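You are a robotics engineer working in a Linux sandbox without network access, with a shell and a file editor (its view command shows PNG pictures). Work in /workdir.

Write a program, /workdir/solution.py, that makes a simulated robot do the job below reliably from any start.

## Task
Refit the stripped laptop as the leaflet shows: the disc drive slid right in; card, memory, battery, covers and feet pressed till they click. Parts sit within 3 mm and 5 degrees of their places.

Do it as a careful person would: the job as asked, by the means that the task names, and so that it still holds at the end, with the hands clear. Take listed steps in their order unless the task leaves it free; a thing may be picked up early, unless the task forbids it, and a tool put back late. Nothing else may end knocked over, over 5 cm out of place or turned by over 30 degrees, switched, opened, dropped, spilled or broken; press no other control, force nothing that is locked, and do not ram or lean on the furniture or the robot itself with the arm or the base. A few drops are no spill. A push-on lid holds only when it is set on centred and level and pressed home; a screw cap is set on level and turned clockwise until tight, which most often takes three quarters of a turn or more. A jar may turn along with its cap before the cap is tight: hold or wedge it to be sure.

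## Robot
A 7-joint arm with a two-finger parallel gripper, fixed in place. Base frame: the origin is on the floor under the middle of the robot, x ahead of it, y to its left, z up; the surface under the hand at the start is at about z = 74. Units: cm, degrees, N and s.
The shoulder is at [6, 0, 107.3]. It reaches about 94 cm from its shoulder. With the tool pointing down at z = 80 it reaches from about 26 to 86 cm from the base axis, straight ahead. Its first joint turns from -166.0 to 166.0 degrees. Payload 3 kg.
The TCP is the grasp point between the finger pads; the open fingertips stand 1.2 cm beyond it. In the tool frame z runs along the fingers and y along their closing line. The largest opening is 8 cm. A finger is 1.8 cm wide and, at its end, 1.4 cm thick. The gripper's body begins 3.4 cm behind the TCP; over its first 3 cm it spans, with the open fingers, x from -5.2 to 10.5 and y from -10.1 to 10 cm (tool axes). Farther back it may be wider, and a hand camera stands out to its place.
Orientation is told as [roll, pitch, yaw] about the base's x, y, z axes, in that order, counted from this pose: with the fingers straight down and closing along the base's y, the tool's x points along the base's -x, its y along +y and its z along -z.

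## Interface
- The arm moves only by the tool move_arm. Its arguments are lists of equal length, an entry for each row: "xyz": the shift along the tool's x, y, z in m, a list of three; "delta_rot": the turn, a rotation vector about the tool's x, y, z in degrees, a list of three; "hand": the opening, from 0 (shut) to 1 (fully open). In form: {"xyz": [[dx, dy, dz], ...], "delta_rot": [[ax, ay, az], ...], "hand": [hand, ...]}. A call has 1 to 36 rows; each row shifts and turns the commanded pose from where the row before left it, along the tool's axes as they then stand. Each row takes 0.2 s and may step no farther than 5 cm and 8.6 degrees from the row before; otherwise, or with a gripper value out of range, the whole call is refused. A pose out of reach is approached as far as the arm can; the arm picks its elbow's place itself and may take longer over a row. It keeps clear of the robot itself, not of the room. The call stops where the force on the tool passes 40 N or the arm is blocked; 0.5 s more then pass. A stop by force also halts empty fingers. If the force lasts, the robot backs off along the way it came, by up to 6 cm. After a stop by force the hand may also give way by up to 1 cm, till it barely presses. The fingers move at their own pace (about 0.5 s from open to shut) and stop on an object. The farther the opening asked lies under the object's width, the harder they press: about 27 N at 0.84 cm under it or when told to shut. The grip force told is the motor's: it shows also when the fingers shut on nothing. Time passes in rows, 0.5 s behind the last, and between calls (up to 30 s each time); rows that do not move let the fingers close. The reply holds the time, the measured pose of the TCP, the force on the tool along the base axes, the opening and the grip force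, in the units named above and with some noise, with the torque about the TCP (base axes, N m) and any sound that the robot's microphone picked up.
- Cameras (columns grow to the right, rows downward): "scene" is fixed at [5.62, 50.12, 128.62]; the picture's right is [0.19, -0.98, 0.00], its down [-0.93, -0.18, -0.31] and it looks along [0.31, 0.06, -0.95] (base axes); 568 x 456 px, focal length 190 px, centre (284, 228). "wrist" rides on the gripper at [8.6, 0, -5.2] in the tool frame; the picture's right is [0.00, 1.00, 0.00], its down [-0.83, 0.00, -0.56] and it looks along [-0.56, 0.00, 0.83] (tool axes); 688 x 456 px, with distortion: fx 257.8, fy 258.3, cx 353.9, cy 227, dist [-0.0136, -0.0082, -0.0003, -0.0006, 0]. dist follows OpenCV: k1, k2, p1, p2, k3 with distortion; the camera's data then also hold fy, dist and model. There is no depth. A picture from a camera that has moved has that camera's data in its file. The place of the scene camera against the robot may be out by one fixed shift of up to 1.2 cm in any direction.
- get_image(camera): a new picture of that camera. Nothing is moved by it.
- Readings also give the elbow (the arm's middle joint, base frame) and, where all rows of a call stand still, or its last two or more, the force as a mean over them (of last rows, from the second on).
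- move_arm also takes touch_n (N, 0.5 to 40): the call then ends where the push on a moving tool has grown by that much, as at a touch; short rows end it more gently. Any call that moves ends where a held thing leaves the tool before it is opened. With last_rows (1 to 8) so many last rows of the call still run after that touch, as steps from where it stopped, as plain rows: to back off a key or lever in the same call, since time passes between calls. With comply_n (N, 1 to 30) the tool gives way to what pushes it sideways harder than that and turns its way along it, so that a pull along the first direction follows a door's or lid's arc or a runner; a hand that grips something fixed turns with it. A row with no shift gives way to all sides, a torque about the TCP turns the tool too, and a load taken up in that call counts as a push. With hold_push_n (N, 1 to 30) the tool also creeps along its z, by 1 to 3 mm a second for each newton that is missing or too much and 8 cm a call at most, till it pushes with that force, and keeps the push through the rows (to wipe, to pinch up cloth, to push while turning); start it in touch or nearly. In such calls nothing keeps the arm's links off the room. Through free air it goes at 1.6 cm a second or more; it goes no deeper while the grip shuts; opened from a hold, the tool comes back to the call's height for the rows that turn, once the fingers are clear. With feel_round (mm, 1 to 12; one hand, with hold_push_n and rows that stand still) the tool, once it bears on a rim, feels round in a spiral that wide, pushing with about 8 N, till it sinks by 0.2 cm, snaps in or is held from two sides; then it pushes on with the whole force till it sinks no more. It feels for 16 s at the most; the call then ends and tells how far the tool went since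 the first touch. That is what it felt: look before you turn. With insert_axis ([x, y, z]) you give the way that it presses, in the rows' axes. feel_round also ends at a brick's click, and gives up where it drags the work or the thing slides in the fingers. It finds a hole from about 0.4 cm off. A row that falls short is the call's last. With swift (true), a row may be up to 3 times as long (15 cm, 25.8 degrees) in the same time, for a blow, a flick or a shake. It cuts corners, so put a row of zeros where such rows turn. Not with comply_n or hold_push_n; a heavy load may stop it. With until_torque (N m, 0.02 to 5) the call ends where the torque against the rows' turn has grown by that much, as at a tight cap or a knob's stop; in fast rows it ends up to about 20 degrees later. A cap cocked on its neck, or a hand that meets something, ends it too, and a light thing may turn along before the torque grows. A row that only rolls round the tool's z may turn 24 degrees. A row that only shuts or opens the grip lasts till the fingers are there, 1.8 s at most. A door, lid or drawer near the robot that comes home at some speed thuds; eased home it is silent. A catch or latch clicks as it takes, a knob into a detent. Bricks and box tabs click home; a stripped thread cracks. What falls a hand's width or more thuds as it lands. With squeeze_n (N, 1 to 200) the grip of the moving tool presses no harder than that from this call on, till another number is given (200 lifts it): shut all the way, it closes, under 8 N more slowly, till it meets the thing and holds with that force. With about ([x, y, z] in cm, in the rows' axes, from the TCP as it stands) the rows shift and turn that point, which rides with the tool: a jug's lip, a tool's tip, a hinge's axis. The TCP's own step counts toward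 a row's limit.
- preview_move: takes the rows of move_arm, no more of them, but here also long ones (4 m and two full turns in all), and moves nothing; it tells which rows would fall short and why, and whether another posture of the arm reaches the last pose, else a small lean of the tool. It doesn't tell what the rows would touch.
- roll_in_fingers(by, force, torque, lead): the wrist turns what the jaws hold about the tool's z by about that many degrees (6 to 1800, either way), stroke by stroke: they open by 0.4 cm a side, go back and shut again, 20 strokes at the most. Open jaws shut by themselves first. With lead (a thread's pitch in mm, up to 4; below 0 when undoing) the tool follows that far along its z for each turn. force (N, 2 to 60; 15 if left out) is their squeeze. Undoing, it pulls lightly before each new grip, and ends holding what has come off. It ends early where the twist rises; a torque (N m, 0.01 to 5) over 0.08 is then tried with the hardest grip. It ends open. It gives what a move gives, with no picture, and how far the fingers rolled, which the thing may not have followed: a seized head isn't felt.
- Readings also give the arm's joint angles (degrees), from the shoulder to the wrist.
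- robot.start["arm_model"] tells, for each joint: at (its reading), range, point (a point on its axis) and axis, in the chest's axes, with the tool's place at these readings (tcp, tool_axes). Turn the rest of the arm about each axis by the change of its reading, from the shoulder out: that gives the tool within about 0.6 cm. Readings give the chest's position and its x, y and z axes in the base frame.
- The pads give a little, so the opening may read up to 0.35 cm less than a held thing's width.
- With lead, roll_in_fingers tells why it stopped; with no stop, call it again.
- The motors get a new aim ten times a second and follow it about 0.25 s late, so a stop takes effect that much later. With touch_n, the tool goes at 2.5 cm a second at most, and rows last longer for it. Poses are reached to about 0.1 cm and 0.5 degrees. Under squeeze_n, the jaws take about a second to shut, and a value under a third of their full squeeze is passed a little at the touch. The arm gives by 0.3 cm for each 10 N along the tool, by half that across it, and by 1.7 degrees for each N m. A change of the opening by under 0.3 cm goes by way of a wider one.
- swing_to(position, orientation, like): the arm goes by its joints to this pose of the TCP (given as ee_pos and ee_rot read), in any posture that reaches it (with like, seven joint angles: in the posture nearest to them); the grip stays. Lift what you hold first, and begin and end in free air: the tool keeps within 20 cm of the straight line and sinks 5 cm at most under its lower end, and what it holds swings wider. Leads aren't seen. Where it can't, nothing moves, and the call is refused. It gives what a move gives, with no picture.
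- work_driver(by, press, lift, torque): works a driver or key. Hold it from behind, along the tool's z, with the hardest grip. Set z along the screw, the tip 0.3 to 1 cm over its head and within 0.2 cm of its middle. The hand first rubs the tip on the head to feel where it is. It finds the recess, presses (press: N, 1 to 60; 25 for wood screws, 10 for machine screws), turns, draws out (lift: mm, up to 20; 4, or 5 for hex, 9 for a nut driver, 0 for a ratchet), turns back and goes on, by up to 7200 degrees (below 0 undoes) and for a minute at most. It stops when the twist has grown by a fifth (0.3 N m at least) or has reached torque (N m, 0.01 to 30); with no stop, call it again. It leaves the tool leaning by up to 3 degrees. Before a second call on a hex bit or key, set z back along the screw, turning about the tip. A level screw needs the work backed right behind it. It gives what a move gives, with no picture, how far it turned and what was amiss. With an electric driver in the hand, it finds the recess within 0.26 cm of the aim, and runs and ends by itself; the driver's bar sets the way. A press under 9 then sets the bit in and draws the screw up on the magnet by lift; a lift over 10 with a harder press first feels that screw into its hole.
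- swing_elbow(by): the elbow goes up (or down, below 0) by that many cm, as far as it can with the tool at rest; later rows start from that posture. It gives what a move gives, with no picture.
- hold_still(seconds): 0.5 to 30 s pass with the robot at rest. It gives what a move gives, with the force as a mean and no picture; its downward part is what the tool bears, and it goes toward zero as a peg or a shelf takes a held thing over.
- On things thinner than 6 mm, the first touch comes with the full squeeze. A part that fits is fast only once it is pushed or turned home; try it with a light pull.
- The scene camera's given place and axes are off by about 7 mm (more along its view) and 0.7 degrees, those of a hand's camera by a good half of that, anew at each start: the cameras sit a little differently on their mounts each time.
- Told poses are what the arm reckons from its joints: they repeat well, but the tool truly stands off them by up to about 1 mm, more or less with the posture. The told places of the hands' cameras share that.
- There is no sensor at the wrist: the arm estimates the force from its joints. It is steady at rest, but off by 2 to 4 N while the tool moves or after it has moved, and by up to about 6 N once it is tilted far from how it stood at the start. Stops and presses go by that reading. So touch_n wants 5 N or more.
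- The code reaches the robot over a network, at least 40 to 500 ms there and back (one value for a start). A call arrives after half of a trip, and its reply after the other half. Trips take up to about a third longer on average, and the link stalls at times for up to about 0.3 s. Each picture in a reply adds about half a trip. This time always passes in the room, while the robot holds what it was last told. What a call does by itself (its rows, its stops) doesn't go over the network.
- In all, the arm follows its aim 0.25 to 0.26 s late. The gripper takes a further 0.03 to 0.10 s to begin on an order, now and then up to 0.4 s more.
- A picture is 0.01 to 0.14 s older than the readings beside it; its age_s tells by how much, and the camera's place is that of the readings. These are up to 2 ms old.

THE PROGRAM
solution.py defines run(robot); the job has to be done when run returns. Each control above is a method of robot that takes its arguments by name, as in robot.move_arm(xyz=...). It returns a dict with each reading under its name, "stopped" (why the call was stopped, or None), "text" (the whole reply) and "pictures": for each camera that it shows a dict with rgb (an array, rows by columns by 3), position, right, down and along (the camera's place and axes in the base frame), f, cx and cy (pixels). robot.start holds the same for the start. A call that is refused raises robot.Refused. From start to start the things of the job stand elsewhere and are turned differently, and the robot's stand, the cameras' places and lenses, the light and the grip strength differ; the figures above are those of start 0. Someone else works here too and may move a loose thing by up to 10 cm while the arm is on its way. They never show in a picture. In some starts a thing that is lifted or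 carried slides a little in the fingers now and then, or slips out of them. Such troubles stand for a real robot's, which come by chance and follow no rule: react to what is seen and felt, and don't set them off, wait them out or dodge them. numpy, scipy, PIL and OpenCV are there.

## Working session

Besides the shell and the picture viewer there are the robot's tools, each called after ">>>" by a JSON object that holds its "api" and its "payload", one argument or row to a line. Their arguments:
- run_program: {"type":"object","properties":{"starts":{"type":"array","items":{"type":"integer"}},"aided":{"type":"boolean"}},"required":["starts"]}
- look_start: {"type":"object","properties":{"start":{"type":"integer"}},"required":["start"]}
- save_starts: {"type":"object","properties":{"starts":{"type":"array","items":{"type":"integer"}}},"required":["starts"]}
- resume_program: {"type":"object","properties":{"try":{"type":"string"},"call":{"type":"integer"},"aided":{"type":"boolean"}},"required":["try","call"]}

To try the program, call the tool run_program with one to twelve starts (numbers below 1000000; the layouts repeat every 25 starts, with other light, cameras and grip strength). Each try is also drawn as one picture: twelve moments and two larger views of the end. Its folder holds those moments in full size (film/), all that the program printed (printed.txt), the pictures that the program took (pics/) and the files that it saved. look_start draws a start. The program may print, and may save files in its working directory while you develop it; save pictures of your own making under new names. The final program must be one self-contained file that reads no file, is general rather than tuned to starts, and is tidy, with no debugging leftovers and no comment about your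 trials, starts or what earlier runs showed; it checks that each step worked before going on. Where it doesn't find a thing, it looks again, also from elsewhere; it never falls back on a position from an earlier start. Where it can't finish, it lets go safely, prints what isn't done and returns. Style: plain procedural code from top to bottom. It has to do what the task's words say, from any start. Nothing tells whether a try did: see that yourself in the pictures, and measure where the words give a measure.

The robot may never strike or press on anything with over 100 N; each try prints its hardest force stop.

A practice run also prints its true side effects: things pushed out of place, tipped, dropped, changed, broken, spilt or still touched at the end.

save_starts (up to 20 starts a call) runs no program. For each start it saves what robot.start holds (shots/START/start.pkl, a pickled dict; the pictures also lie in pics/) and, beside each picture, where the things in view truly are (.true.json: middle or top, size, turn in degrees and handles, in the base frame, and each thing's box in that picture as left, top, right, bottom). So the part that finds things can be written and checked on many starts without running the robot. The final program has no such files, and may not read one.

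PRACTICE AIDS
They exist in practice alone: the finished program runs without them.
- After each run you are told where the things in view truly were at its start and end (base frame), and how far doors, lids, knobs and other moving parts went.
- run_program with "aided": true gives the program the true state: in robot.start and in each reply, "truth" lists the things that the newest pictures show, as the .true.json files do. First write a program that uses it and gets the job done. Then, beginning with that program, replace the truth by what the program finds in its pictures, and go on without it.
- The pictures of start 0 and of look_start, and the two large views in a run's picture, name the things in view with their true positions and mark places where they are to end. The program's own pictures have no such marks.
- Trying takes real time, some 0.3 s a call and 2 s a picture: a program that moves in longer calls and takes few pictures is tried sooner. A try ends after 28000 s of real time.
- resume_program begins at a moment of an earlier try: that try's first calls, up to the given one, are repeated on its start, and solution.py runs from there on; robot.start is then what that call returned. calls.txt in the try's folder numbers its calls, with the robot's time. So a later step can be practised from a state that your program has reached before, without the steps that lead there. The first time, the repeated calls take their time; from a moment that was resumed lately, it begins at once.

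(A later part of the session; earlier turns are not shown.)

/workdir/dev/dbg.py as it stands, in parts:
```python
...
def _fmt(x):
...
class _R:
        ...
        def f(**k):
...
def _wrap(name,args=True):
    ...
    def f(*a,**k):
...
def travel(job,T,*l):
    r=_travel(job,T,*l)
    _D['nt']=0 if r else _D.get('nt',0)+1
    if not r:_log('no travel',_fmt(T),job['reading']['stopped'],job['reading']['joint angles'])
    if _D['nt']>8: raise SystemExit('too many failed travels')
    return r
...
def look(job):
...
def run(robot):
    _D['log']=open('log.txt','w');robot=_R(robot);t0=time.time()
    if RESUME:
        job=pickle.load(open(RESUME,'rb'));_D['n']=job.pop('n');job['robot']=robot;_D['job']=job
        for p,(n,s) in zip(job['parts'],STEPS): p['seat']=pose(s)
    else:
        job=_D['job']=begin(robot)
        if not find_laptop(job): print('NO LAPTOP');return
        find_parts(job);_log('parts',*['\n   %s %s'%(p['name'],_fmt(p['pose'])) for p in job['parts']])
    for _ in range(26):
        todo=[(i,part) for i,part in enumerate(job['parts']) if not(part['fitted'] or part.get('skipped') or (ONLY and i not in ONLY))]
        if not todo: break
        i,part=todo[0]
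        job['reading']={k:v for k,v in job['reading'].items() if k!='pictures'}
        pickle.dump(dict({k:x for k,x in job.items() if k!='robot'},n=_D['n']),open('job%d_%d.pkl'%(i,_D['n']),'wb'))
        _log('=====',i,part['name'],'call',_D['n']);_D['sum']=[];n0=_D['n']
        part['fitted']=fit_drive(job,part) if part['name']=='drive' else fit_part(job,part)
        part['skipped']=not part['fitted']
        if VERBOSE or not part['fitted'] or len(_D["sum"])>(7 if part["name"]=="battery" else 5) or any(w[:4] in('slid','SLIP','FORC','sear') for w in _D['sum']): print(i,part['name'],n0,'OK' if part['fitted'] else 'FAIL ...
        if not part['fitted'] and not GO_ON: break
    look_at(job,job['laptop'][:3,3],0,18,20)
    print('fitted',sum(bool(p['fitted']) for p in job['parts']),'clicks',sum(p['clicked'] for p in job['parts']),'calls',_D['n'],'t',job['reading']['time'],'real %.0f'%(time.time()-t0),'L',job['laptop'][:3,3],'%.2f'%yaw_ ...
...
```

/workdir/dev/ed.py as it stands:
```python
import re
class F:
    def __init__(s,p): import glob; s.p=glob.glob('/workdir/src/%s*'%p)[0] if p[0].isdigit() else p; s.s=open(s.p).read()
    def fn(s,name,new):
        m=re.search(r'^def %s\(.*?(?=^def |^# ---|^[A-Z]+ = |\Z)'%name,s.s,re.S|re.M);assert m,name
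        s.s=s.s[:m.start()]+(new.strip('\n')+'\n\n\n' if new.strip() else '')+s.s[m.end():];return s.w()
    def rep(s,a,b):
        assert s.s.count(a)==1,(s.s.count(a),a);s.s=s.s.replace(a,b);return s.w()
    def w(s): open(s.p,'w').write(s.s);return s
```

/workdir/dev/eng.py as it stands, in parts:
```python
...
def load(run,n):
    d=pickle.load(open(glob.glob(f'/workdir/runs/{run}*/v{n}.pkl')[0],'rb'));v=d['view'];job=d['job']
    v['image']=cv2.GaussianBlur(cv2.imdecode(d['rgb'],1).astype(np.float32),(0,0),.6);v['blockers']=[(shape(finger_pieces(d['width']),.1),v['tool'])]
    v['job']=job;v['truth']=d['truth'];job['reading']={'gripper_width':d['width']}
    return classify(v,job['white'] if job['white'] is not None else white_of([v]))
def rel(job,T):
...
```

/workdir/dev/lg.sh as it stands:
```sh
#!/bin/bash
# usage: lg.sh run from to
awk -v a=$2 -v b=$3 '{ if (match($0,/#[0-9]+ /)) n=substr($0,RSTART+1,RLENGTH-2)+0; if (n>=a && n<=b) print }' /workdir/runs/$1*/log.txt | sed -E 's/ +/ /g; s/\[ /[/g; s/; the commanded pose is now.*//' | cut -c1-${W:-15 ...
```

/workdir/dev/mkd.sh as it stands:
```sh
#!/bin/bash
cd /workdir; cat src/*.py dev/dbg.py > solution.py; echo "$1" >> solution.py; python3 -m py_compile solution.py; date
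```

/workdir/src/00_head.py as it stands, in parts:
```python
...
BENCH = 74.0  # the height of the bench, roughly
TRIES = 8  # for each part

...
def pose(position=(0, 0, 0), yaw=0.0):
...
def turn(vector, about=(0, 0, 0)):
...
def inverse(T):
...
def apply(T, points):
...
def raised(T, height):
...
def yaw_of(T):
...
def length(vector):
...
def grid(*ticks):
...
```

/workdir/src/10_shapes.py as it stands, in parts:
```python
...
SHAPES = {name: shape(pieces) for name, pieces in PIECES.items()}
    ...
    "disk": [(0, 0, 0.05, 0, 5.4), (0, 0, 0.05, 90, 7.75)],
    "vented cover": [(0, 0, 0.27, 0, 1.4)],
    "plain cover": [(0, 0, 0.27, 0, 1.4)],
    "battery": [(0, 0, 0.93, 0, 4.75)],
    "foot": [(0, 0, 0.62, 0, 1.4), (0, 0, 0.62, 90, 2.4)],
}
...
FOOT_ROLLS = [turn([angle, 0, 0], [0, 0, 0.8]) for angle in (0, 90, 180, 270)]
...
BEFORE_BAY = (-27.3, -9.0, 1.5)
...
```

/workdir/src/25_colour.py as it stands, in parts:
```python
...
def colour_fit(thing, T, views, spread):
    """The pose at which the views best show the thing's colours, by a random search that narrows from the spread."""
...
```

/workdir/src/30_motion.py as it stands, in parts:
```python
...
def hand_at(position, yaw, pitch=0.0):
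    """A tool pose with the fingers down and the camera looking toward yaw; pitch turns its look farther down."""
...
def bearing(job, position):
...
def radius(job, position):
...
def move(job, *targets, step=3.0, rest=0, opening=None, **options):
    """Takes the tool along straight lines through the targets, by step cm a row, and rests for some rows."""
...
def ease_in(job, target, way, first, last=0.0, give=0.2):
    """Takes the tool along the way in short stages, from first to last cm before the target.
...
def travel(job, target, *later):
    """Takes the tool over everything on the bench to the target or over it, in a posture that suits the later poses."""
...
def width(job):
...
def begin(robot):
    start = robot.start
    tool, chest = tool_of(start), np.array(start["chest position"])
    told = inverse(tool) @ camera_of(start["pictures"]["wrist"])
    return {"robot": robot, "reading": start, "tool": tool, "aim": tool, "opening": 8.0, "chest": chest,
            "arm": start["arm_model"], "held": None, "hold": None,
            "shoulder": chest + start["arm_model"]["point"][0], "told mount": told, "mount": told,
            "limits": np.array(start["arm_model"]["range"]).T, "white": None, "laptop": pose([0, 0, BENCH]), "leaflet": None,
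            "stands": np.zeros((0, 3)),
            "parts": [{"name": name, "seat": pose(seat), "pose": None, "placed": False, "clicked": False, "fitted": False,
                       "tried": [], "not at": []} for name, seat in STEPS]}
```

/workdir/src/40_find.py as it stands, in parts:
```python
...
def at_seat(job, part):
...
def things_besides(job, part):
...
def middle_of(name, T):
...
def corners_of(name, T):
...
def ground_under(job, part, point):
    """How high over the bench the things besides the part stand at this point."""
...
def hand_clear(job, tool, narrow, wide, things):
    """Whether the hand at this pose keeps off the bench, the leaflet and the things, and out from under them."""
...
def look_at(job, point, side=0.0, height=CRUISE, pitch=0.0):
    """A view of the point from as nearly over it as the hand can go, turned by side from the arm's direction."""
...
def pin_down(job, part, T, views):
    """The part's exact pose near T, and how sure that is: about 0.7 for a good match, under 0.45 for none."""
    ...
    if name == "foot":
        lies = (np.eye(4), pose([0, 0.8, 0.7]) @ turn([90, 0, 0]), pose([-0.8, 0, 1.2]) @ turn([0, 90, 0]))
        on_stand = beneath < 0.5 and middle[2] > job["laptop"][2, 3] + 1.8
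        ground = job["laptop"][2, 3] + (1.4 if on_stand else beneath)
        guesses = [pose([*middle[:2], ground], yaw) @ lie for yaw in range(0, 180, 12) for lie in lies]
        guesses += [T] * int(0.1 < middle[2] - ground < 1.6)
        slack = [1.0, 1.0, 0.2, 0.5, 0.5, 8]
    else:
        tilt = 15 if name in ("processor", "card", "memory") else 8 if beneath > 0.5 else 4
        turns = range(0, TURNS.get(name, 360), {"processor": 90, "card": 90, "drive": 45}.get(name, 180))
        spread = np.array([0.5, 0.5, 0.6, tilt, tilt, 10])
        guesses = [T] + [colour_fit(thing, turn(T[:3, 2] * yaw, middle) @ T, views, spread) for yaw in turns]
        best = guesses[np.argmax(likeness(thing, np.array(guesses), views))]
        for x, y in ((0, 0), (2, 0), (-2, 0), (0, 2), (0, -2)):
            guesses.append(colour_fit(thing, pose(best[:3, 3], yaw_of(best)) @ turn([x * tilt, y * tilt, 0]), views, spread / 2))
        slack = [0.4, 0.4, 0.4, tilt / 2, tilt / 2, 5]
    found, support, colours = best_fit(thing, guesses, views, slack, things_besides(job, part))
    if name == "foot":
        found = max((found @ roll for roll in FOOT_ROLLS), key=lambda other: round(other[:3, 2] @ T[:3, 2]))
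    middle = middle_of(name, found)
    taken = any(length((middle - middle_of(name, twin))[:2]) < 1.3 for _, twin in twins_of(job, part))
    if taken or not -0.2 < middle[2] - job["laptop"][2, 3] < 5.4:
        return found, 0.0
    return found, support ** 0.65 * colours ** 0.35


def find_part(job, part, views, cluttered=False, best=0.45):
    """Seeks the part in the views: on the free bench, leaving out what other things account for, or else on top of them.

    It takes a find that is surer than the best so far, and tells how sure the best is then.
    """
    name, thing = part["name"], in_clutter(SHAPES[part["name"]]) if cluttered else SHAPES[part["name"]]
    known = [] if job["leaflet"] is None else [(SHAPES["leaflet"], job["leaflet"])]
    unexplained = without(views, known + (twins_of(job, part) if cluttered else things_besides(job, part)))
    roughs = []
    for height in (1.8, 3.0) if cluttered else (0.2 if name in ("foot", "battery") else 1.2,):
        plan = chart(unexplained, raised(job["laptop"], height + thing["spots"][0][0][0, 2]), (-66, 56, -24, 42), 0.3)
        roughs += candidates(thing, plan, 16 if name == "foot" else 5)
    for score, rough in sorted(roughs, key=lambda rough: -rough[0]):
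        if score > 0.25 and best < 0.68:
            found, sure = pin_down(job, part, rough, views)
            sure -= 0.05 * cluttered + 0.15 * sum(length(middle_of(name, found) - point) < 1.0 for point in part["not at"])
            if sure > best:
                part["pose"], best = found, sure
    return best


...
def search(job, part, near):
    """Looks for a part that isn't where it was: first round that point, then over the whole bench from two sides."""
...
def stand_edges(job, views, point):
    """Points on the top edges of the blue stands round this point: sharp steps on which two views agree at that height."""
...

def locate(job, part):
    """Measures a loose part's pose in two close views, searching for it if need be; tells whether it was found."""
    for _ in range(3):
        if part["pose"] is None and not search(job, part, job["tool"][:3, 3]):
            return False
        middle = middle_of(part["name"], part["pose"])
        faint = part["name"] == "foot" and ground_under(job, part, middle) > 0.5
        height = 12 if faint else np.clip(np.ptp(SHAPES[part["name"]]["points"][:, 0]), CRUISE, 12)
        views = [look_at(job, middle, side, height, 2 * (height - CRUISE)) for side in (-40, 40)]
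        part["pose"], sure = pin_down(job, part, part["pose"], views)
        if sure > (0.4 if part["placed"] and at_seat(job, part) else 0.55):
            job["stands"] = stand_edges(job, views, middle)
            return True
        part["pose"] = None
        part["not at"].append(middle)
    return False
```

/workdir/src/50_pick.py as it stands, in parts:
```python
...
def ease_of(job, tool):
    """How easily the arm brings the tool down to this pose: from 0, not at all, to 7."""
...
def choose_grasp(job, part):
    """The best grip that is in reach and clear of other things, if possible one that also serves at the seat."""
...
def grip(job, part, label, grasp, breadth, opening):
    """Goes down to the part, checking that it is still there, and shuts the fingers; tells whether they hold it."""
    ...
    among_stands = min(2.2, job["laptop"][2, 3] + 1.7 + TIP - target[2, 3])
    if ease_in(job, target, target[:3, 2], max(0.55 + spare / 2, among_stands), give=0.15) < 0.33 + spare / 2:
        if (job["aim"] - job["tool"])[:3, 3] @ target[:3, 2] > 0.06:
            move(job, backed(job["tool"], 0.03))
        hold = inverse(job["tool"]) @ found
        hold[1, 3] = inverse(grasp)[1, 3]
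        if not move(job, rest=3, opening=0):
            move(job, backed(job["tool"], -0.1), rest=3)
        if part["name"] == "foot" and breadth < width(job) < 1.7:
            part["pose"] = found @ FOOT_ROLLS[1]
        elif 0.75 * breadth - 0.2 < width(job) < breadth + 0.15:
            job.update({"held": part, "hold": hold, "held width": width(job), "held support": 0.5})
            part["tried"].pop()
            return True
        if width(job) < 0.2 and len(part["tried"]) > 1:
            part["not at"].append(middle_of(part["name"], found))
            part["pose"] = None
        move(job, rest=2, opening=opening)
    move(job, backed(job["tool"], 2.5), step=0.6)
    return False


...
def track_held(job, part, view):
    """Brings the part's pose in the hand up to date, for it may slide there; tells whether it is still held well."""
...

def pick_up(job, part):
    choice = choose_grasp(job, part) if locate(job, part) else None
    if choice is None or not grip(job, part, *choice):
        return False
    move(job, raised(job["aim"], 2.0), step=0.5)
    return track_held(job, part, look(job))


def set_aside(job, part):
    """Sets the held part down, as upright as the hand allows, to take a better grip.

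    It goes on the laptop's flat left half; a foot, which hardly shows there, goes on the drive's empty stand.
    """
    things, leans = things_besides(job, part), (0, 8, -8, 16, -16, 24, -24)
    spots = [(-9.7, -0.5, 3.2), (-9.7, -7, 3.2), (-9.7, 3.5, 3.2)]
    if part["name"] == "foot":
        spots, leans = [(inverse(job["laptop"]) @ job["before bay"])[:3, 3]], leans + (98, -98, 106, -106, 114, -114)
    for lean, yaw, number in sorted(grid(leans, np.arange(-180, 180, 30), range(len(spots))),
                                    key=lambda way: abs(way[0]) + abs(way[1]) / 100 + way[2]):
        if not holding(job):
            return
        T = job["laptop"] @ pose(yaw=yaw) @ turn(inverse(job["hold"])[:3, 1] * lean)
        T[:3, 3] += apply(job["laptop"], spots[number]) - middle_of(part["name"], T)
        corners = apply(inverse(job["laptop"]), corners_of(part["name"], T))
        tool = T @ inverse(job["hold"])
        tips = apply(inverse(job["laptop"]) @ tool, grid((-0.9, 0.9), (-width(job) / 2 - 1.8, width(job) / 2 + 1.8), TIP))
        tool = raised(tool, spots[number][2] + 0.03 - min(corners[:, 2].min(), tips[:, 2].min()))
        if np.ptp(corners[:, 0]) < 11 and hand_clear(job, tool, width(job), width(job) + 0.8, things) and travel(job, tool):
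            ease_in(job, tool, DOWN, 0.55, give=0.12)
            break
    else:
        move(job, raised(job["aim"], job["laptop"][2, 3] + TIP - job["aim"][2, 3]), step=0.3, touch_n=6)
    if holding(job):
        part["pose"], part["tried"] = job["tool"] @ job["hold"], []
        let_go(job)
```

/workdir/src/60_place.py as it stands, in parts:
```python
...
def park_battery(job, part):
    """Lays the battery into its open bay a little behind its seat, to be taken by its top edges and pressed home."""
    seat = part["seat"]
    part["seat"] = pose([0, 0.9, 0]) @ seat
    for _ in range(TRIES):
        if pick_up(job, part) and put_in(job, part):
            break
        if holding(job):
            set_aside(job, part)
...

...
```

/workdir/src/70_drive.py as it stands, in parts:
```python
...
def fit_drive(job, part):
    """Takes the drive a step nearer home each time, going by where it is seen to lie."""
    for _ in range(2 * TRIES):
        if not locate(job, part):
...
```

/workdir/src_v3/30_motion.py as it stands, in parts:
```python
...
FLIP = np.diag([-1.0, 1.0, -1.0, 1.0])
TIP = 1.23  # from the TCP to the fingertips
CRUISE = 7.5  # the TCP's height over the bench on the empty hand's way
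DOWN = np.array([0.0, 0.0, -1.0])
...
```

View /workdir/dev/a.png

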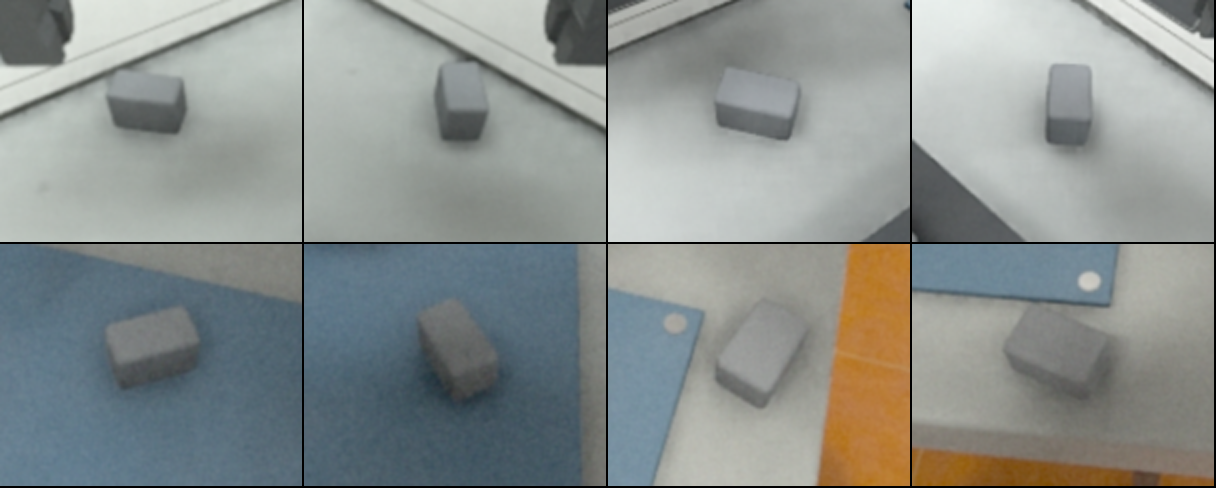

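```bash
cd /workdir && cat dev/cov.py; W=110 dev/lg.sh 036_start125 631 637; cat > /tmp/a.py <<'E'
import glob,pickle,re,numpy as np
o=[]
for r in glob.glob('/workdir/runs/03[0136]*'):
    j=glob.glob(r+'/job0_*')
    if j:
        t=open(r+'/log.txt').read();w=pickle.load(open(j[0],'rb'))['white']
        s=[float(x) for x in re.findall(r'pin foot \(\[.*\],([0-9.]+)\) .*\n-> locate True',t)]
        o.append((int(w.mean()),round(float(np.median([float(x) for x in re.findall(r'laptop \[.* s ([0-9.]+) ',t)])),2),min(s+[9])))
print(*sorted(o))
E
python3 /tmp/a.py
```

```text
# coverage of the survey views on the bench plane
exec(open('/workdir/dev/eng.py').read())
import re
ims=[]
for run in sys.argv[1:]:
    ns=sorted(int(re.findall(r'v(\d+)',f)[-1]) for f in glob.glob(f'/workdir/runs/{run}/v*.pkl'))
    job=pickle.load(open(sorted(glob.glob(f'/workdir/runs/{run}/job*_*'),key=lambda f:int(f[:-4].split('_')[-1]))[0],'rb'))
    V=[load(run,n) for n in ns if n<=job['n']][1:]
    x,y=np.meshgrid(np.arange(-66,56,.2),np.arange(42,-24,-.2));P=apply(job['laptop'],np.stack([x,y,0*x+1],-1))
    best=np.zeros(x.shape);im=np.zeros(x.shape+(3,),np.uint8);im[:]=(255,0,0)
    for v in V:
        v['camera']=v['tool']@job['mount'];w=layers_at(v,P,np.array([-1]))[...,0]/255
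        m=w>np.maximum(best,.03);im[m]=sample(v['image'],project(v,P))[m];best=np.maximum(best,w)
    ims.append(label(im,run))
save(chunks(ims,2))
 #631 mo t1040 [41.58 -17.59 2.2 0. 0.2 -17.82] F [-1.3 -0.8 0.3] w 3.17
 #632 mo t1041 [41.55 -17.59 1.92 0. 0.2 -17.82] F [-0.6 -1. 0.2] w 3.17
 #633 mo t1042 [41.54 -17.59 1.69 0. 0.2 -17.82] F [0.2 -1.7 -0.9] w 3.17
 ease_in [41.6 -17.57 1.68 -0.04 0.07 -18.09] (np.float64(1.2549109020472997),) left 0.01
 #634 mo t1044 [41.55 -17.6 1.69 0. 0.2 -18.32] F [-0.1 -1.8 -1. ] w 1.45
 #635 mo t1045 [41.55 -17.6 1.69 0. 0.2 -18.32] F [-0.1 -1.8 -1.1] w 3.15
 #636 mo t1047 [41.53 -17.59 4.15 -0. 0.2 -18.22] F [-1.3 -1.7 0. ] w 3.15
-> grip False
locate foot
 #637 mo t1049 [43.38 -15.02 7.51 0. 0.2 -18.32] F [-0.4 -0. -1.6] w 3.15
(133, 0.82, 0.59) (138, 0.71, 0.67) (139, 0.78, 0.71) (139, 0.81, 0.68) (141, 0.8, 0.66) (143, 0.75, 0.64) (149, 0.75, 0.63) (149, 0.79, 0.6) (150, 0.79, 0.61) (155, 0.8, 0.55) (156, 0.76, 0.6) (156, 0.8, 0.66) (159, 0.81, 0.67) (161, 0.79, 0.66) (162, 0.77, 0.68) (166, 0.78, 0.64) (166, 0.82, 0.62) (167, 0.8, 0.59) (168, 0.77, 0.55) (170, 0.77, 9) (171, 0.75, 0.64) (176, 0.75, 0.62) (177, 0.77, 0.41) (177, 0.79, 0.65) (179, 0.78, 0.74) (181, 0.8, 0.59) (182, 0.81, 9) (184, 0.78, 0.58) (187, 0.8, 0.69) (188, 0.77, 0.67) (195, 0.78, 0.61) (202, 0.82, 0.71) (203, 0.85, 0.64) (206, 0.82, 0.67) (211, 0.83, 0.69)
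```

```bash
cd /workdir && cat > /tmp/a.py <<'E'
import glob,re
for r in sorted(glob.glob('/workdir/runs/02[6-9]*')+glob.glob('/workdir/runs/03[0136]*')):
    t=open(r+'/log.txt').read();o=[]
    for sec in t.split('===== ')[1:]:
        if sec.split()[0] in('8','9','11','12'): o.append('/'.join(re.findall(r'ease_in [^\n]*\n *#[^\n]* w (1\.[0-9]+)[^\n]*\n(?:-> grip|[^\n]*\n[^\n]*\n-> grip)',sec)))
    if o: print(r[-3:].strip('rt'),*o,end=' | ')
E
python3 /tmp/a.py
```

```text
0 1.31 1.31   | 16 1.33 1.33 1.33  | 19 1.32 1.32   | 3 1.31 1.31  | 0   | 0  | 0 1.33/1.31/1.31/1.31 | 101 1.32  1.32  | 102 1.3 1.32  1.3 | 105 1.31 1.31 1.31 1.31 | 107 1.32 1.32 1.32  | 108 1.3  1.3    | 109 1.31 1.31   | 110  1.3   | 117 1.3   1.31 | 106  1.28 1.32 1.32 | 111  1.29 1.32 1.29 | 112 1.32 1.32 1.32 1.32 | 113 1.33   1.33 | 114 1.33   1.33 | 115  1.29  1.32 | 118 1.31 1.31  1.31 | 121  1.31 1.31 1.31 | 123 1.32  1.32 1.32 | 120 1.3 1.3 1.3 1.3 | 122 1.33/1.33 1.33 1.33 1.33 | 124   1.32 1.32 | 131 1.31 1.31 1.31 1.31 | 125 1.3 1.3  1.45/1.3 | 126 1.3 1.3 1.32 1.3 | 128 1.31  1.31 1.31 | 129 1.29 1.29 1.32 1.29 | 132 1.33 1.33 1.33 1.33 | 135 1.3 1.3   | 138 1.31    | 139   1.31 1.34 | 141 1.34 1.34 1.34 1.34 | 144 1.33 1.33   | 145 1.32 1.32  | 149 1.32 1.32 1.32  | 
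```

```bash
cd /workdir && python3 - <<'E'
exec(open('dev/ed.py').read())
F('00').rep("TRIES = 8 ","TRIES = 14 ")
F('70').rep("range(2 * TRIES)","range(TRIES)")
F('10').rep('"foot": [(0, 0, 0.62, 0, 1.4), (0, 0, 0.62, 90, 2.4)],','"foot": [(0, 0, 0.62, 0, 1.4), (0, 0, 0.62, 90, 2.4), (0, 0, 0.62, 45, 2.65), (0, 0, 0.62, -45, 2.65)],')
F('50').rep('''        if part["name"] == "foot" and breadth < width(job) < 1.7:
            part["pose"] = found @ FOOT_ROLLS[1]
        elif 0.75 * breadth - 0.2 < width(job) < breadth + 0.15:
''','''        if 0.75 * breadth - 0.2 < width(job) < breadth + 0.2:
''')
F('50').rep('''part["not at"].append(middle_of(part["name"], found))''','''part["doubts"].append((middle_of(part["name"], found), 0.15))''')
F('50').fn('pick_up','''def pick_up(job, part):
    """Finds, grips and lifts the part; tells whether it is then held well."""
    choice = choose_grasp(job, part) if locate(job, part) else None
    if choice is None or not grip(job, part, *choice):
        return False
    move(job, raised(job["aim"], 2.0), step=0.5)
    held = track_held(job, part, look(job))
    if held and part["name"] == "foot" and 1.4 < job["held width"] < 1.7:
        set_aside(job, part)
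        part["pose"] = None if part["pose"] is None else part["pose"] @ FOOT_ROLLS[1]
        return False
    return held
''')
F('30').rep('"not at": []','"doubts": []')
F('40').rep('''            sure -= 0.05 * cluttered + 0.15 * sum(length(middle_of(name, found) - point) < 1.0 for point in part["not at"])
''','''            sure -= 0.05 * cluttered + doubt(part, found)
''')
F('40').rep('''def find_part(job''','''def doubt(part, T):
    """How much earlier looks and grips speak against the part lying at this pose."""
    return sum(weight for point, weight in part["doubts"] if length(middle_of(part["name"], T) - point) < 1.0)


def find_part(job''')
F('40').fn('locate','''def locate(job, part):
    """Measures a loose part's pose in two close views, searching for it if need be; tells whether it was found.

    A weak match will do where the part has been put, or where a search has led back to.
    """
    for _ in range(3):
        if part["pose"] is None and not search(job, part, job["tool"][:3, 3]):
            return False
        middle = middle_of(part["name"], part["pose"])
        faint = part["name"] == "foot" and ground_under(job, part, middle) > 0.5
        height = 12 if faint else np.clip(np.ptp(SHAPES[part["name"]]["points"][:, 0]), CRUISE, 12)
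        views = [look_at(job, middle, side, height, 2 * (height - CRUISE)) for side in (-40, 40)]
        part["pose"], sure = pin_down(job, part, part["pose"], views)
        if sure > (0.4 if part["placed"] and at_seat(job, part) else 0.45 if doubt(part, part["pose"]) else 0.55):
            job["stands"] = stand_edges(job, views, middle)
            return True
        part["pose"] = None
        part["doubts"].append((middle, min(0.15, 0.57 - sure)))
    return False
''')
E
sed -i "s/job\['reading'\]={'gripper_width':d\['width'\]}/job['reading']={'gripper_width':d['width']};[p.setdefault('doubts',[]) for p in job['parts']]/" dev/eng.py
sed -i "s/p\['seat'\]=pose(s)/p['seat']=pose(s);p.setdefault('doubts',[])/" dev/dbg.py
cat > dev/mvcov.py <<'E'
# can parts be gripped after being moved?  usage: mvcov.py N idx,idx,..
exec(open('/workdir/dev/eng.py').read())
from multiprocessing import Pool
J={int(f.split('/')[1].split('start')[1])%25:f for f in sorted(glob.glob('runs/03[0136]*/job0_*'))}
IDX=eval('['+sys.argv[2]+']')
def inside(A,TA,B,TB,m):
    P=apply(inverse(TB)@TA,A['points'])[:,None,:2];return np.any(np.all((P>B['solids'][:,0,:2]-m)&(P<B['solids'][:,1,:2]+m),axis=2))
def one(k):
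    cv2.setNumThreads(1);rng=np.random.default_rng(k);lay=rng.choice(list(J));job=pickle.load(open(J[lay],'rb'));job['stands']=np.zeros((0,3))
    i=IDX[k%len(IDX)];p=job['parts'][i]
    for q in job['parts'][:i]: q['fitted']=True
    if p['pose'] is None: return
    for _ in range(100):
        a=rng.uniform(0,7);d=rng.uniform(3,10);m=middle_of(p['name'],p['pose'])
        T=pose([d*np.cos(a),d*np.sin(a),0])@turn([0,0,rng.uniform(-25,25)],m)@pose([*p['pose'][:2,3],job['laptop'][2,3]+.3],yaw_of(p['pose']))
        C=apply(inverse(job['laptop']),corners_of(p['name'],T));S=SHAPES[p['name']]
        Lf=apply(inverse(pose(job['leaflet'][:3,3],yaw_of(job['leaflet']))),corners_of(p['name'],T))
        if C[:,1].min()<-18 or np.any((abs(Lf[:,0])<22)&(Lf[:,1]>-1)): continue
        if not any(inside(S,T,B,TB,.7) or inside(B,TB,S,T,.7) for B,TB in things_besides(job,p)): break
    else: return
    p['pose']=T;t=time.time();r=choose_grasp(job,p)
    return k,lay,p['name'],r is not None,rel(job,T)[[0,1,5]].round(0),'r%.0f'%radius(job,middle_of(p['name'],T)),'lf',Lf.mean(0)[:2].round(0),'%.0fs'%(time.time()-t)
if __name__=='__main__':
  N={}
  with Pool(2) as P:
    for r in P.imap_unordered(one,range(int(sys.argv[1])) if sys.argv[1].isdigit() else eval(sys.argv[1])):
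        if r: N.setdefault(r[2],[]).append(r[3])
        if r and not r[3]: print(*r,flush=True)
  print({k:(sum(v),len(v)) for k,v in N.items()})
E
OMP_NUM_THREADS=1 timeout 570 python3 dev/mvcov.py 200 11,12
```

```text
176 9 foot False [28. 38. 70.] r83 lf [26. 11.] 2s
{'foot': (198, 199)}
```

```bash
cd /workdir && OMP_NUM_THREADS=1 timeout 575 python3 dev/mvcov.py 240 0,1,2,3,4,5,6,8,9,10,2,10
```

```text
10 20 heat pipe False [-42.  23. -18.] r93 lf [-44.  -4.] 17s
11 7 battery False [ -50.    3. -140.] r86 lf [-54. -18.] 14s
91 24 vented cover False [-33.  14.  19.] r85 lf [-29. -12.] 4s
117 7 battery False [ -50.    1. -125.] r84 lf [-54. -20.] 16s
130 24 heat pipe False [-35.  20.  -4.] r89 lf [-28.  -5.] 10s
139 13 vented cover False [-27.  11. 168.] r68 lf [-22.  -7.] 0s
134 20 heat pipe False [-45.  16.  12.] r90 lf [-47. -10.] 15s
182 20 heat pipe False [-43.  16. -10.] r88 lf [-45. -11.] 13s
{'processor': (20, 20), 'fan': (20, 20), 'card': (20, 20), 'memory': (40, 40), 'disk': (20, 20), 'vented cover': (18, 20), 'plain cover': (20, 20), 'heat pipe': (36, 40), 'battery': (38, 40)}
```

```bash
cd /workdir && python3 - <<'E'
exec(open('dev/ed.py').read())
F('10').rep('"vented cover": [(0, 0, 0.27, 0, 1.4)],','"vented cover": [(0, 0, 0.27, 0, 1.4), (0, 0, 0.27, 90, 4.8)],')
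F('10').rep('"plain cover": [(0, 0, 0.27, 0, 1.4)],','"plain cover": [(0, 0, 0.27, 0, 1.4), (0, 0, 0.27, 90, 4.8)],')
F('50').rep('''def pick_up(job, part):
    """Finds, grips and lifts the part; tells whether it is then held well."""
    choice = choose_grasp(job, part) if locate(job, part) else None
    if choice is None or not grip(job, part, *choice):
''','''def draw_near(job, part, distance=4.5):
    """Draws a part toward the robot, but not toward the bench's edge, with the shut fingertips on its top."""
    solids, things = SHAPES[part["name"]]["solids"], things_besides(job, part)
    tops = [[*(low + high)[:2] / 2, high[2]] for low, high in solids if high[2] > solids[:, 1, 2].max() - 0.1]
    top = min(apply(part["pose"], tops), key=lambda point: length(point - middle_of(part["name"], part["pose"])))
    toward, inward = bearing(job, top), job["laptop"][:3, 1]
    shift = -distance * pose(yaw=toward)[:3, 0]
    pull = pose(shift - inward * min(0, shift @ inward + max(0, apply(inverse(job["laptop"]), top)[1] + 6)))
    for side, pitch in grid(range(0, 360, 30), (3, 20, 40, 55)):
        tool = hand_at(top, toward + side, pitch) @ pose([0.8, 0, -TIP])
        if all(hand_clear(job, T, 0, 0, things) for T in (tool, pull @ tool)) and travel(job, tool, pull @ tool):
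            move(job, rest=2, opening=0)
            ease_in(job, tool, DOWN, 0.5, -0.4, give=0.2)
            move(job, pull @ job["aim"], step=0.4, touch_n=15)
            part["pose"] = pose((job["tool"] - tool)[:3, 3] * [1, 1, 0]) @ part["pose"]
            move(job, raised(job["tool"], 2), step=0.5)
            return


def pick_up(job, part):
    """Finds, grips and lifts the part; tells whether it is then held well. One that can't be gripped is drawn nearer."""
    if not locate(job, part):
        return False
    choice = choose_grasp(job, part)
    if choice is None:
        draw_near(job, part)
    if choice is None or not grip(job, part, *choice):
''')
F('50').rep('''        if np.ptp(corners[:, 0]) < 11 and hand_clear(job, tool, width(job), width(job) + 0.8, things) and travel(job, tool):
''','''        next_grip = hand_at(tool[:3, 3], yaw_of(tool @ FLIP), 45 if abs(lean) > 90 else 0)
        if (np.ptp(corners[:, 0]) < 11 and hand_clear(job, tool, width(job), width(job) + 0.8, things)
                and ease_of(job, next_grip) > 3 and travel(job, tool)):
''')
E
cat > dev/probe_far.py <<'E'

_fp=fit_part
def fit_part(job,part):
    job["before bay"]=job["laptop"]@pose(BEFORE_BAY)
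    for d in PUSH:
        locate(job,part);draw_near(job,part,-d)
    locate(job,part);print('pushed to',_fmt(part['pose']),radius(job,middle_of(part['name'],part['pose'])))
    _wrap('draw_near')
    return _fp(job,part)
E
ls runs/036_start132/job{2,10}_*; dev/mkd.sh "$(cat dev/probe_far.py)
PUSH=(5,4.5);LIMIT=1200;GO_ON=True;VERBOSE=True;ONLY=[2,10];RESUME='$(ls /workdir/runs/036_start132/job2_*)'"
```

```text
runs/036_start132/job10_502.pkl
runs/036_start132/job2_115.pkl
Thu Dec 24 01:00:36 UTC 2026
```

>>> {"api": "resume_program", "payload": {
  "try": "036_start132",
  "call": 115,
  "aided": true
}}

```text
start 132: the program crashed; ended at 223 s after 8 calls; force stops 0; side effects: none; picture: runs/037_start132/film.png
truly, at the start (base frame, cm): laptop processor middle [44.3, 21.1, 75.3], turned -47.0 degrees; heat pipe middle [23.7, 80.6, 75.9], turned -45.0 degrees; laptop fan middle [48.6, 16.8, 75.8], turned -45.0 degrees; small solid-state disk middle [60.0, 18.7, 75.7], turned 45.0 degrees; slim disc drive middle [7.0, 62.3, 76.2], turned 116.0 degrees; wireless card middle [54.4, 11.1, 75.5], turned -46.0 degrees; laptop memory stick middle [50.3, 28.8, 75.4], turned -54.0 degrees; laptop memory stick middle [54.6, 24.2, 75.4], turned -45.0 degrees; long battery pack middle [-3.0, 77.4, 75.2], turned -164.0 degrees; vented bay cover middle [20.1, 73.0, 75.8], turned -46.0 degrees; plain bay cover middle [64.9, 35.1, 75.8], turned -42.0 degrees; push-in foot middle [56.2, 32.8, 75.1], turned -46.0 degrees; push-in foot middle [30.8, 28.6, 74.8], turned -161.0 degrees; stripped laptop middle [35.0, 47.7, 75.6], turned -45.0 degrees
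truly, at the end (base frame, cm): laptop processor middle [36.4, 48.0, 76.1], turned -45.0 degrees; heat pipe middle [23.7, 80.6, 75.9], turned -45.0 degrees; laptop fan middle [43.3, 39.9, 76.2], turned -45.0 degrees; small solid-state disk middle [60.0, 18.7, 75.7], turned 45.0 degrees; slim disc drive middle [7.0, 62.3, 76.2], turned 116.0 degrees; wireless card middle [54.4, 11.1, 75.5], turned -46.0 degrees; laptop memory stick middle [50.3, 28.8, 75.4], turned -54.0 degrees; laptop memory stick middle [54.6, 24.2, 75.4], turned -45.0 degrees; long battery pack middle [-3.0, 77.4, 75.2], turned -164.0 degrees; vented bay cover middle [20.1, 73.0, 75.8], turned -46.0 degrees; plain bay cover middle [64.9, 35.1, 75.8], turned -42.0 degrees; push-in foot middle [56.2, 32.8, 75.1], turned -46.0 degrees; push-in foot middle [30.8, 28.6, 74.8], turned -161.0 degrees; stripped laptop middle [35.0, 47.7, 75.6], turned -45.0 degrees; cooler fan middle [-3.7, 96.4, 75.0], turned -45.0 degrees; leaflet middle [59.5, 68.7, 87.3], turned -42.0 degrees
too many failed travels
```

```bash
cd /workdir && sed -i "s/_D\['nt'\]>8/_D['nt']>60/" dev/dbg.py && dev/mkd.sh "$(cat dev/probe_far.py)
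PUSH=(5,4.5);LIMIT=1200;GO_ON=True;VERBOSE=True;ONLY=[2,10];RESUME='$(ls /workdir/runs/036_start132/job2_*)'"
```

```text
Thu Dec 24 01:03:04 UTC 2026
```

>>> {"api": "resume_program", "payload": {
  "try": "036_start132",
  "call": 115,
  "aided": true
}}

```text
start 132: the program ran to its end; ended at 1140 s after 470 calls; force stops 0; side effects: none; picture: runs/038_start132/film.png
truly, at the start (base frame, cm): laptop processor middle [44.3, 21.1, 75.3], turned -47.0 degrees; heat pipe middle [23.7, 80.6, 75.9], turned -45.0 degrees; laptop fan middle [48.6, 16.8, 75.8], turned -45.0 degrees; small solid-state disk middle [60.0, 18.7, 75.7], turned 45.0 degrees; slim disc drive middle [7.0, 62.3, 76.2], turned 116.0 degrees; wireless card middle [54.4, 11.1, 75.5], turned -46.0 degrees; laptop memory stick middle [50.3, 28.8, 75.4], turned -54.0 degrees; laptop memory stick middle [54.6, 24.2, 75.4], turned -45.0 degrees; long battery pack middle [-3.0, 77.4, 75.2], turned -164.0 degrees; vented bay cover middle [20.1, 73.0, 75.8], turned -46.0 degrees; plain bay cover middle [64.9, 35.1, 75.8], turned -42.0 degrees; push-in foot middle [56.2, 32.8, 75.1], turned -46.0 degrees; push-in foot middle [30.8, 28.6, 74.8], turned -161.0 degrees; stripped laptop middle [35.0, 47.7, 75.6], turned -45.0 degrees
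truly, at the end (base frame, cm): laptop processor middle [36.4, 48.0, 76.1], turned -45.0 degrees; heat pipe middle [40.6, 44.8, 76.3], turned -45.0 degrees; laptop fan middle [43.2, 39.8, 76.2], turned -45.0 degrees; small solid-state disk middle [60.0, 18.7, 75.7], turned 45.0 degrees; slim disc drive middle [7.0, 62.3, 76.2], turned 116.0 degrees; wireless card middle [54.4, 11.1, 75.5], turned -46.0 degrees; laptop memory stick middle [50.3, 28.8, 75.4], turned -54.0 degrees; laptop memory stick middle [54.6, 24.2, 75.4], turned -45.0 degrees; long battery pack middle [41.4, 54.1, 76.4], turned -45.0 degrees; vented bay cover middle [20.1, 73.0, 75.8], turned -46.0 degrees; plain bay cover middle [64.9, 35.1, 75.8], turned -42.0 degrees; push-in foot middle [56.2, 32.8, 75.1], turned -46.0 degrees; push-in foot middle [30.8, 28.6, 74.8], turned -161.0 degrees; stripped laptop middle [35.0, 47.7, 75.6], turned -45.0 degrees; leaflet middle [59.5, 68.7, 87.3], turned -42.0 degrees
pushed to [-37.48  17.44   0.32 -20.29  -7.18 -10.85] 85.01056814470547
2 heat pipe 115 OK sear sear grip:False sear grip slid#332[-0.39, 0.29, -1.01] SLIP#333 put_:False sear grip slid#360[-1.08, -0.23, -0.72] put_ insp:0.86,0.34,0.39,-0.87,-3.1,-4.5 grip
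pushed to [ -51.     -3.72   -0.01    0.07    0.41 -106.04] 81.80754638538082
10 battery 435 OK grip put_ grip put_ insp:-0.03,0.02,0.66,0.02,-0.06,-0.02 snap pres
fitted 4 clicks 1 calls 585 t 1139.1 real 715 L [35.01 47.77 74.01] -45.08
```

```bash
cd /workdir && cat > dev/sh2.sh <<'E'
#!/bin/bash
# usage: sh2.sh run index lines
awk -v p="===== $2 " '/=====/{f=0} $0~p{f=1} f' /workdir/runs/$1*/log.txt | grep -E "pin |grasp|no travel|-> (grip|put_in|search|refit|inspect)|^ *(survey|draw_near|set_aside|press)|left the|heard|limit at" | sed -E 's/np.float64//g; s/ +/ /g; s/\[ /[/g' | awk '/pin /{split($0,a,"\\],");if(a[2]+0<0.45)next} /no travel/{if(n++>0)next} !/no travel/{n=0} {print}' | cut -c1-120 | head -${3:-40}
E
chmod +x dev/sh2.sh; dev/sh2.sh 038 2 60
```

```text
 pin heat pipe ([-36.52 14.63 1.29 -1.7 0.13 -0.1 ],0.72) (v119,v123)
no travel [-29.98 16.63 3.59 -0. 3. 121.37] None [78.2, 49.7, 1.8, 73.7, -11.2, 60.3, -62.2]
 pin heat pipe ([-37.34 17.17 0.55 -11.63 -5.98 -12.38],0.46) (v153,v156)
 pin heat pipe ([-37.25 17.91 -0.05 -8.99 -12.79 -20.73],0.47) (v153,v156)
 survey -25
 pin heat pipe ([-37.42 19.02 -0.83 -13.47 -6.02 -13.75],0.45) 
 survey 25
 pin heat pipe ([-37.62 17.23 0.23 -15.49 -5.56 -9.5 ],0.46) 
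 pin heat pipe ([-37.16 16.57 1. -18.65 -7.42 -12.26],0.48) 
 pin heat pipe ([-37.44 17.29 0.4 -21.56 -6.61 -10.72],0.56) 
 -> search True
 pin heat pipe ([-37.48 17.62 0.19 -18.79 -7.02 -11.84],0.51) (v206,v209)
 pin heat pipe ([-37.08 17.36 0.39 -6.06 -13.04 -21.39],0.46) (v212,v215)
 pin heat pipe ([-37.42 18.48 -0.76 -10.67 -5.68 -8.96],0.45) (v212,v215)
 pin heat pipe ([-37.28 17.63 0.07 -7.78 -11.85 -19.3 ],0.48) (v212,v215)
 survey -25
 pin heat pipe ([-37.48 18.83 -0.66 -13.84 -7.96 -16.43],0.45) 
 survey 25
 pin heat pipe ([-37.31 16.98 0.66 -19.27 -5.28 -9.75],0.48) 
 pin heat pipe ([-37.43 17.32 0.38 -21.28 -6.43 -11.35],0.54) 
 pin heat pipe ([-37.27 16.95 0.69 -20.07 -5.77 -9.62],0.49) 
 pin heat pipe ([-37.46 17.12 0.43 -16.01 -5.02 -10.6 ],0.45) 
 -> search True
 pin heat pipe ([-37.49 17.23 0.41 -22.62 -7.02 -11.56],0.53) (v265,v268)
no travel [-30.61 18.31 2.44 0. 3. 121.14] None [77.1, 50.5, 2.4, 71.7, -8.3, 64.9, -34.8]
 pin heat pipe ([-37.48 17.44 0.32 -20.29 -7.18 -10.85],0.53) (v271,v274)
 pin heat pipe ([-37.49 17.63 0.19 -18.23 -7.1 -11.45],0.54) (v277,v280)
grasp ((2, (0.0), (0.5)), '[-27.42 18.31 2.64 0.14 -23.02 169.64]', 2.8, 'lift', None)
 -> refit ([-37.5 17.63 0.19 -18.23 -7.11 -11.28],0.35)
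-> grip False
 pin heat pipe ([-37.28 18.35 -0.21 -0.16 -1.81 -4.07],0.55) (v300,v303)
 pin heat pipe ([-37.24 17.73 -0.17 -0.22 -1.87 -1.04],0.64) (v307,v311)
 pin heat pipe ([-37.26 18.87 -0.97 -0.76 -6.42 -7.22],0.52) (v307,v311)
 -> search True
 pin heat pipe ([-37.27 17.74 -0.18 -1.17 -1.67 -0.83],0.64) (v315,v319)
grasp ((1, (0.0), (0.5)), '[-37.36 16.02 1.88 1.79 36.82 -90.25]', 7.5, 'lift', (1.04))
 -> refit ([-37.31 17.65 -0.18 -1.16 -1.68 -0.51],0.56)
-> grip True
 #333 mo t687 [-37.44 15.9 7.74 1.63 36.71 -89.84] F [0.9 -0.1 -0.6] w 0.0 ('stopped in row 3', 'the held thing left the
 no travel [0.89 -0.46 4.21 -1.54 38.88 -90.14] stopped in row 3: the held thing left the tool; the commanded pose is no
-> put_in False
 pin heat pipe ([-36.01 17.25 -0.09 -13.91 -2.91 -32.32],0.59) (v335,v337)
 -> search True
 pin heat pipe ([-36.05 17.21 0.68 -26.05 -7. -33.49],0.72) (v345,v349)
grasp ((3, (0.0), (0.25)), '[-24.36 13.14 2.63 13.1 -3.01 146.15]', 2.8, 'lift', (1.24))
 -> refit ([-36.02 17.21 0.68 -26.05 -7.03 -33.64],0.76)
-> grip True
-> put_in True
 pin heat pipe ([1.65 1.53 2.07 0.39 -3.16 -4.62],0.49) (v376,v379)
 -> refit ([0.82 1.18 1.75 0.71 -0.19 0.48],0.34)
 -> refit ([0.84 1.08 2.09 -2.72 0.74 0.94],0.33)
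 -> refit ([0.76 1.19 2.38 0.77 1.13 0.05],0.28)
 -> refit ([0.81 1.14 1.93 1.4 0.07 0.38],0.32)
 -> refit ([0.83 1.23 1.9 -4.63 -0.09 0.39],0.35)
 -> refit ([0.82 1.16 1.92 0.75 1.11 0.63],0.33)
 -> refit ([0.81 1.2 1.93 2.46 -0.18 0.48],0.33)
 -> refit ([1.66 1.54 2.09 -0.75 -3.11 -4.55],0.39)
-> inspect [0.86 0.34 0.39 -0.87 -3.08 -4.55]
 pin heat pipe ([1.73 1.33 2.11 -7.93 -2.04 -1.75],0.68) (v382,v385)
grasp None
```

```bash
cd /workdir && dev/sh2.sh 038 2 100 | tail -n +61; cat > dev/pt.py <<'E'
# pin_down from flat, perturbed starts on recorded close views. usage: pt.py tag
exec(open('/workdir/dev/eng.py').read())
import re
from multiprocessing import Pool
C={}
for f in sorted(glob.glob('runs/03[0-8]*/log.txt')):
    for sec in open(f).read().split('===== ')[1:]:
        i=int(sec.split()[0])
        for m in re.finditer(r'\n *pin [a-z ]+ \(\[(.*?)\],([0-9.]+)\) \(v(\d+),v(\d+)\)\n-> locate True',sec):
            x=np.array(m[1].split(),float)
            if i<11 and length(x[3:5])>5: C.setdefault((i,*(x[[0,1,3,4]]/[2,2,6,6]).round()),(f.split('/')[1],i,x,float(m[2]),int(m[3]),int(m[4])))
            elif i<11: C.setdefault((i,int(f.split('/')[1].split('start')[1])%3),(f.split('/')[1],i,x,float(m[2]),int(m[3]),int(m[4])))
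def one(c):
    cv2.setNumThreads(1);run,i,x,s0,a,b=c;rng=np.random.default_rng(a);vs=[load(run,a),load(run,b)];job=vs[0]['job'];p=job['parts'][i];o=[];t=time.time()
    for k in range(2):
        T=job['laptop']@pose([*(x[:2]+rng.uniform(-.6,.6,2)),1.2 if x[2]<1.8 else x[2]],x[5]+rng.uniform(-8,8))
        o.append(pin_down(job,p,T,vs)[1])
    return (run,a),(p['name'],x[3:5].round(0),s0,np.array(o),(time.time()-t)/2)
with Pool(2) as P: R=dict(P.map(one,list(C.values())))
pickle.dump(R,open('/tmp/pt_%s.pkl'%sys.argv[1],'wb'));O=pickle.load(open('/tmp/pt_old.pkl','rb'))
for k,r in R.items():
    best=max(r[2],r[3].max(),O[k][3].max())
    if min(r[3].min(),O[k][3].min())<best-.07: print(k,*r[:3],O[k][3],r[3])
print(len(R),'mean',np.mean([r[3] for r in R.values()]),'t',np.mean([r[4] for r in R.values()]))
E
OMP_NUM_THREADS=1 python3 dev/pt.py old | tail -1
python3 - <<'E'
exec(open('dev/ed.py').read())
F('40').rep('''        tilt = 15 if name in ("processor", "card", "memory") else 8 if beneath > 0.5 else 4
''','''        tilts = np.clip(55 / np.ptp(thing["points"], axis=0)[1::-1], 6 if beneath > 0.5 else 4, 15)
''')
F('40').rep("np.array([0.5, 0.5, 0.6, tilt, tilt, 10])","np.array([0.5, 0.5, 0.6, tilts.mean(), tilts.mean(), 10])")
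F('40').rep('''        for x, y in ((0, 0), (2, 0), (-2, 0), (0, 2), (0, -2)):
            guesses.append(colour_fit(thing, pose(best[:3, 3], yaw_of(best)) @ turn([x * tilt, y * tilt, 0]), views, spread / 2))
        slack = [0.4, 0.4, 0.4, tilt / 2, tilt / 2, 5]
''','''        for lean in ((0, 0), (2, 0), (-2, 0), (0, 2), (0, -2)):
            leaning = pose(middle_of(name, best), yaw_of(best)) @ turn([*tilts * lean, 0]) @ pose(-middle_of(name, np.eye(4)))
            guesses.append(colour_fit(thing, leaning, views, spread / 2))
        slack = [0.4, 0.4, 0.4, tilts.max() / 2, tilts.max() / 2, 5]
''')
E
OMP_NUM_THREADS=1 python3 dev/pt.py new
```

```text
draw_near heat pipe
 pin heat pipe ([2.17 -0.5 2.51 -10.91 -1.58 5.74],0.65) (v399,v402)
grasp ((0, (0.0), (0.25)), '[2.38 -0.13 4.3 10.91 1.58 -174.26]', 5.4, 'lift', (0.72))
 -> refit ([2.22 -0.46 2.51 -10.91 -1.58 5.33],0.38)
-> grip True
-> put_in True
 pin heat pipe ([0.88 1.24 1.77 1. 0.09 0.09],0.68) (v432,v435)
 -> refit ([0.85 1.26 1.75 1.31 -0.07 -0.06],0.60)
 -> refit ([0.78 1.18 1.89 0.38 0.09 0.07],0.53)
 -> refit ([0.75 1.24 2.23 0.57 0.47 -0.21],0.31)
 -> refit ([0.78 1.18 1.87 1.28 0.22 0.16],0.51)
 -> refit ([0.79 1.24 1.78 -2.19 -0.9 -0.26],0.52)
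 -> refit ([0.84 1.26 1.75 1.28 -0.02 -0.02],0.59)
 -> refit ([0.79 1.23 1.8 0.84 -1.77 -0.15],0.44)
 -> refit ([0.88 1.24 1.77 1. 0.09 0.09],0.61)
-> inspect [0.08 0.04 0.07 1. 0.09 0.09]
64 mean 0.820784393643318 t 0.8319724351167679
('038_start132', 345) heat pipe [-26.  -7.] 0.72 [0.54 0.52] [0.72 0.72]
('038_start132', 399) heat pipe [-11.  -2.] 0.65 [0.58 0.65] [0.63 0.63]
64 mean 0.8256692712469615 t 0.6985817477107048
```

```bash
cd /workdir && sed -i 's/|search|refit|inspect/|search|inspect/' dev/sh2.sh; dev/mkd.sh "LIMIT=3000;GO_ON=False;VERBOSE=False"
```

```text
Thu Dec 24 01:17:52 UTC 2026
```

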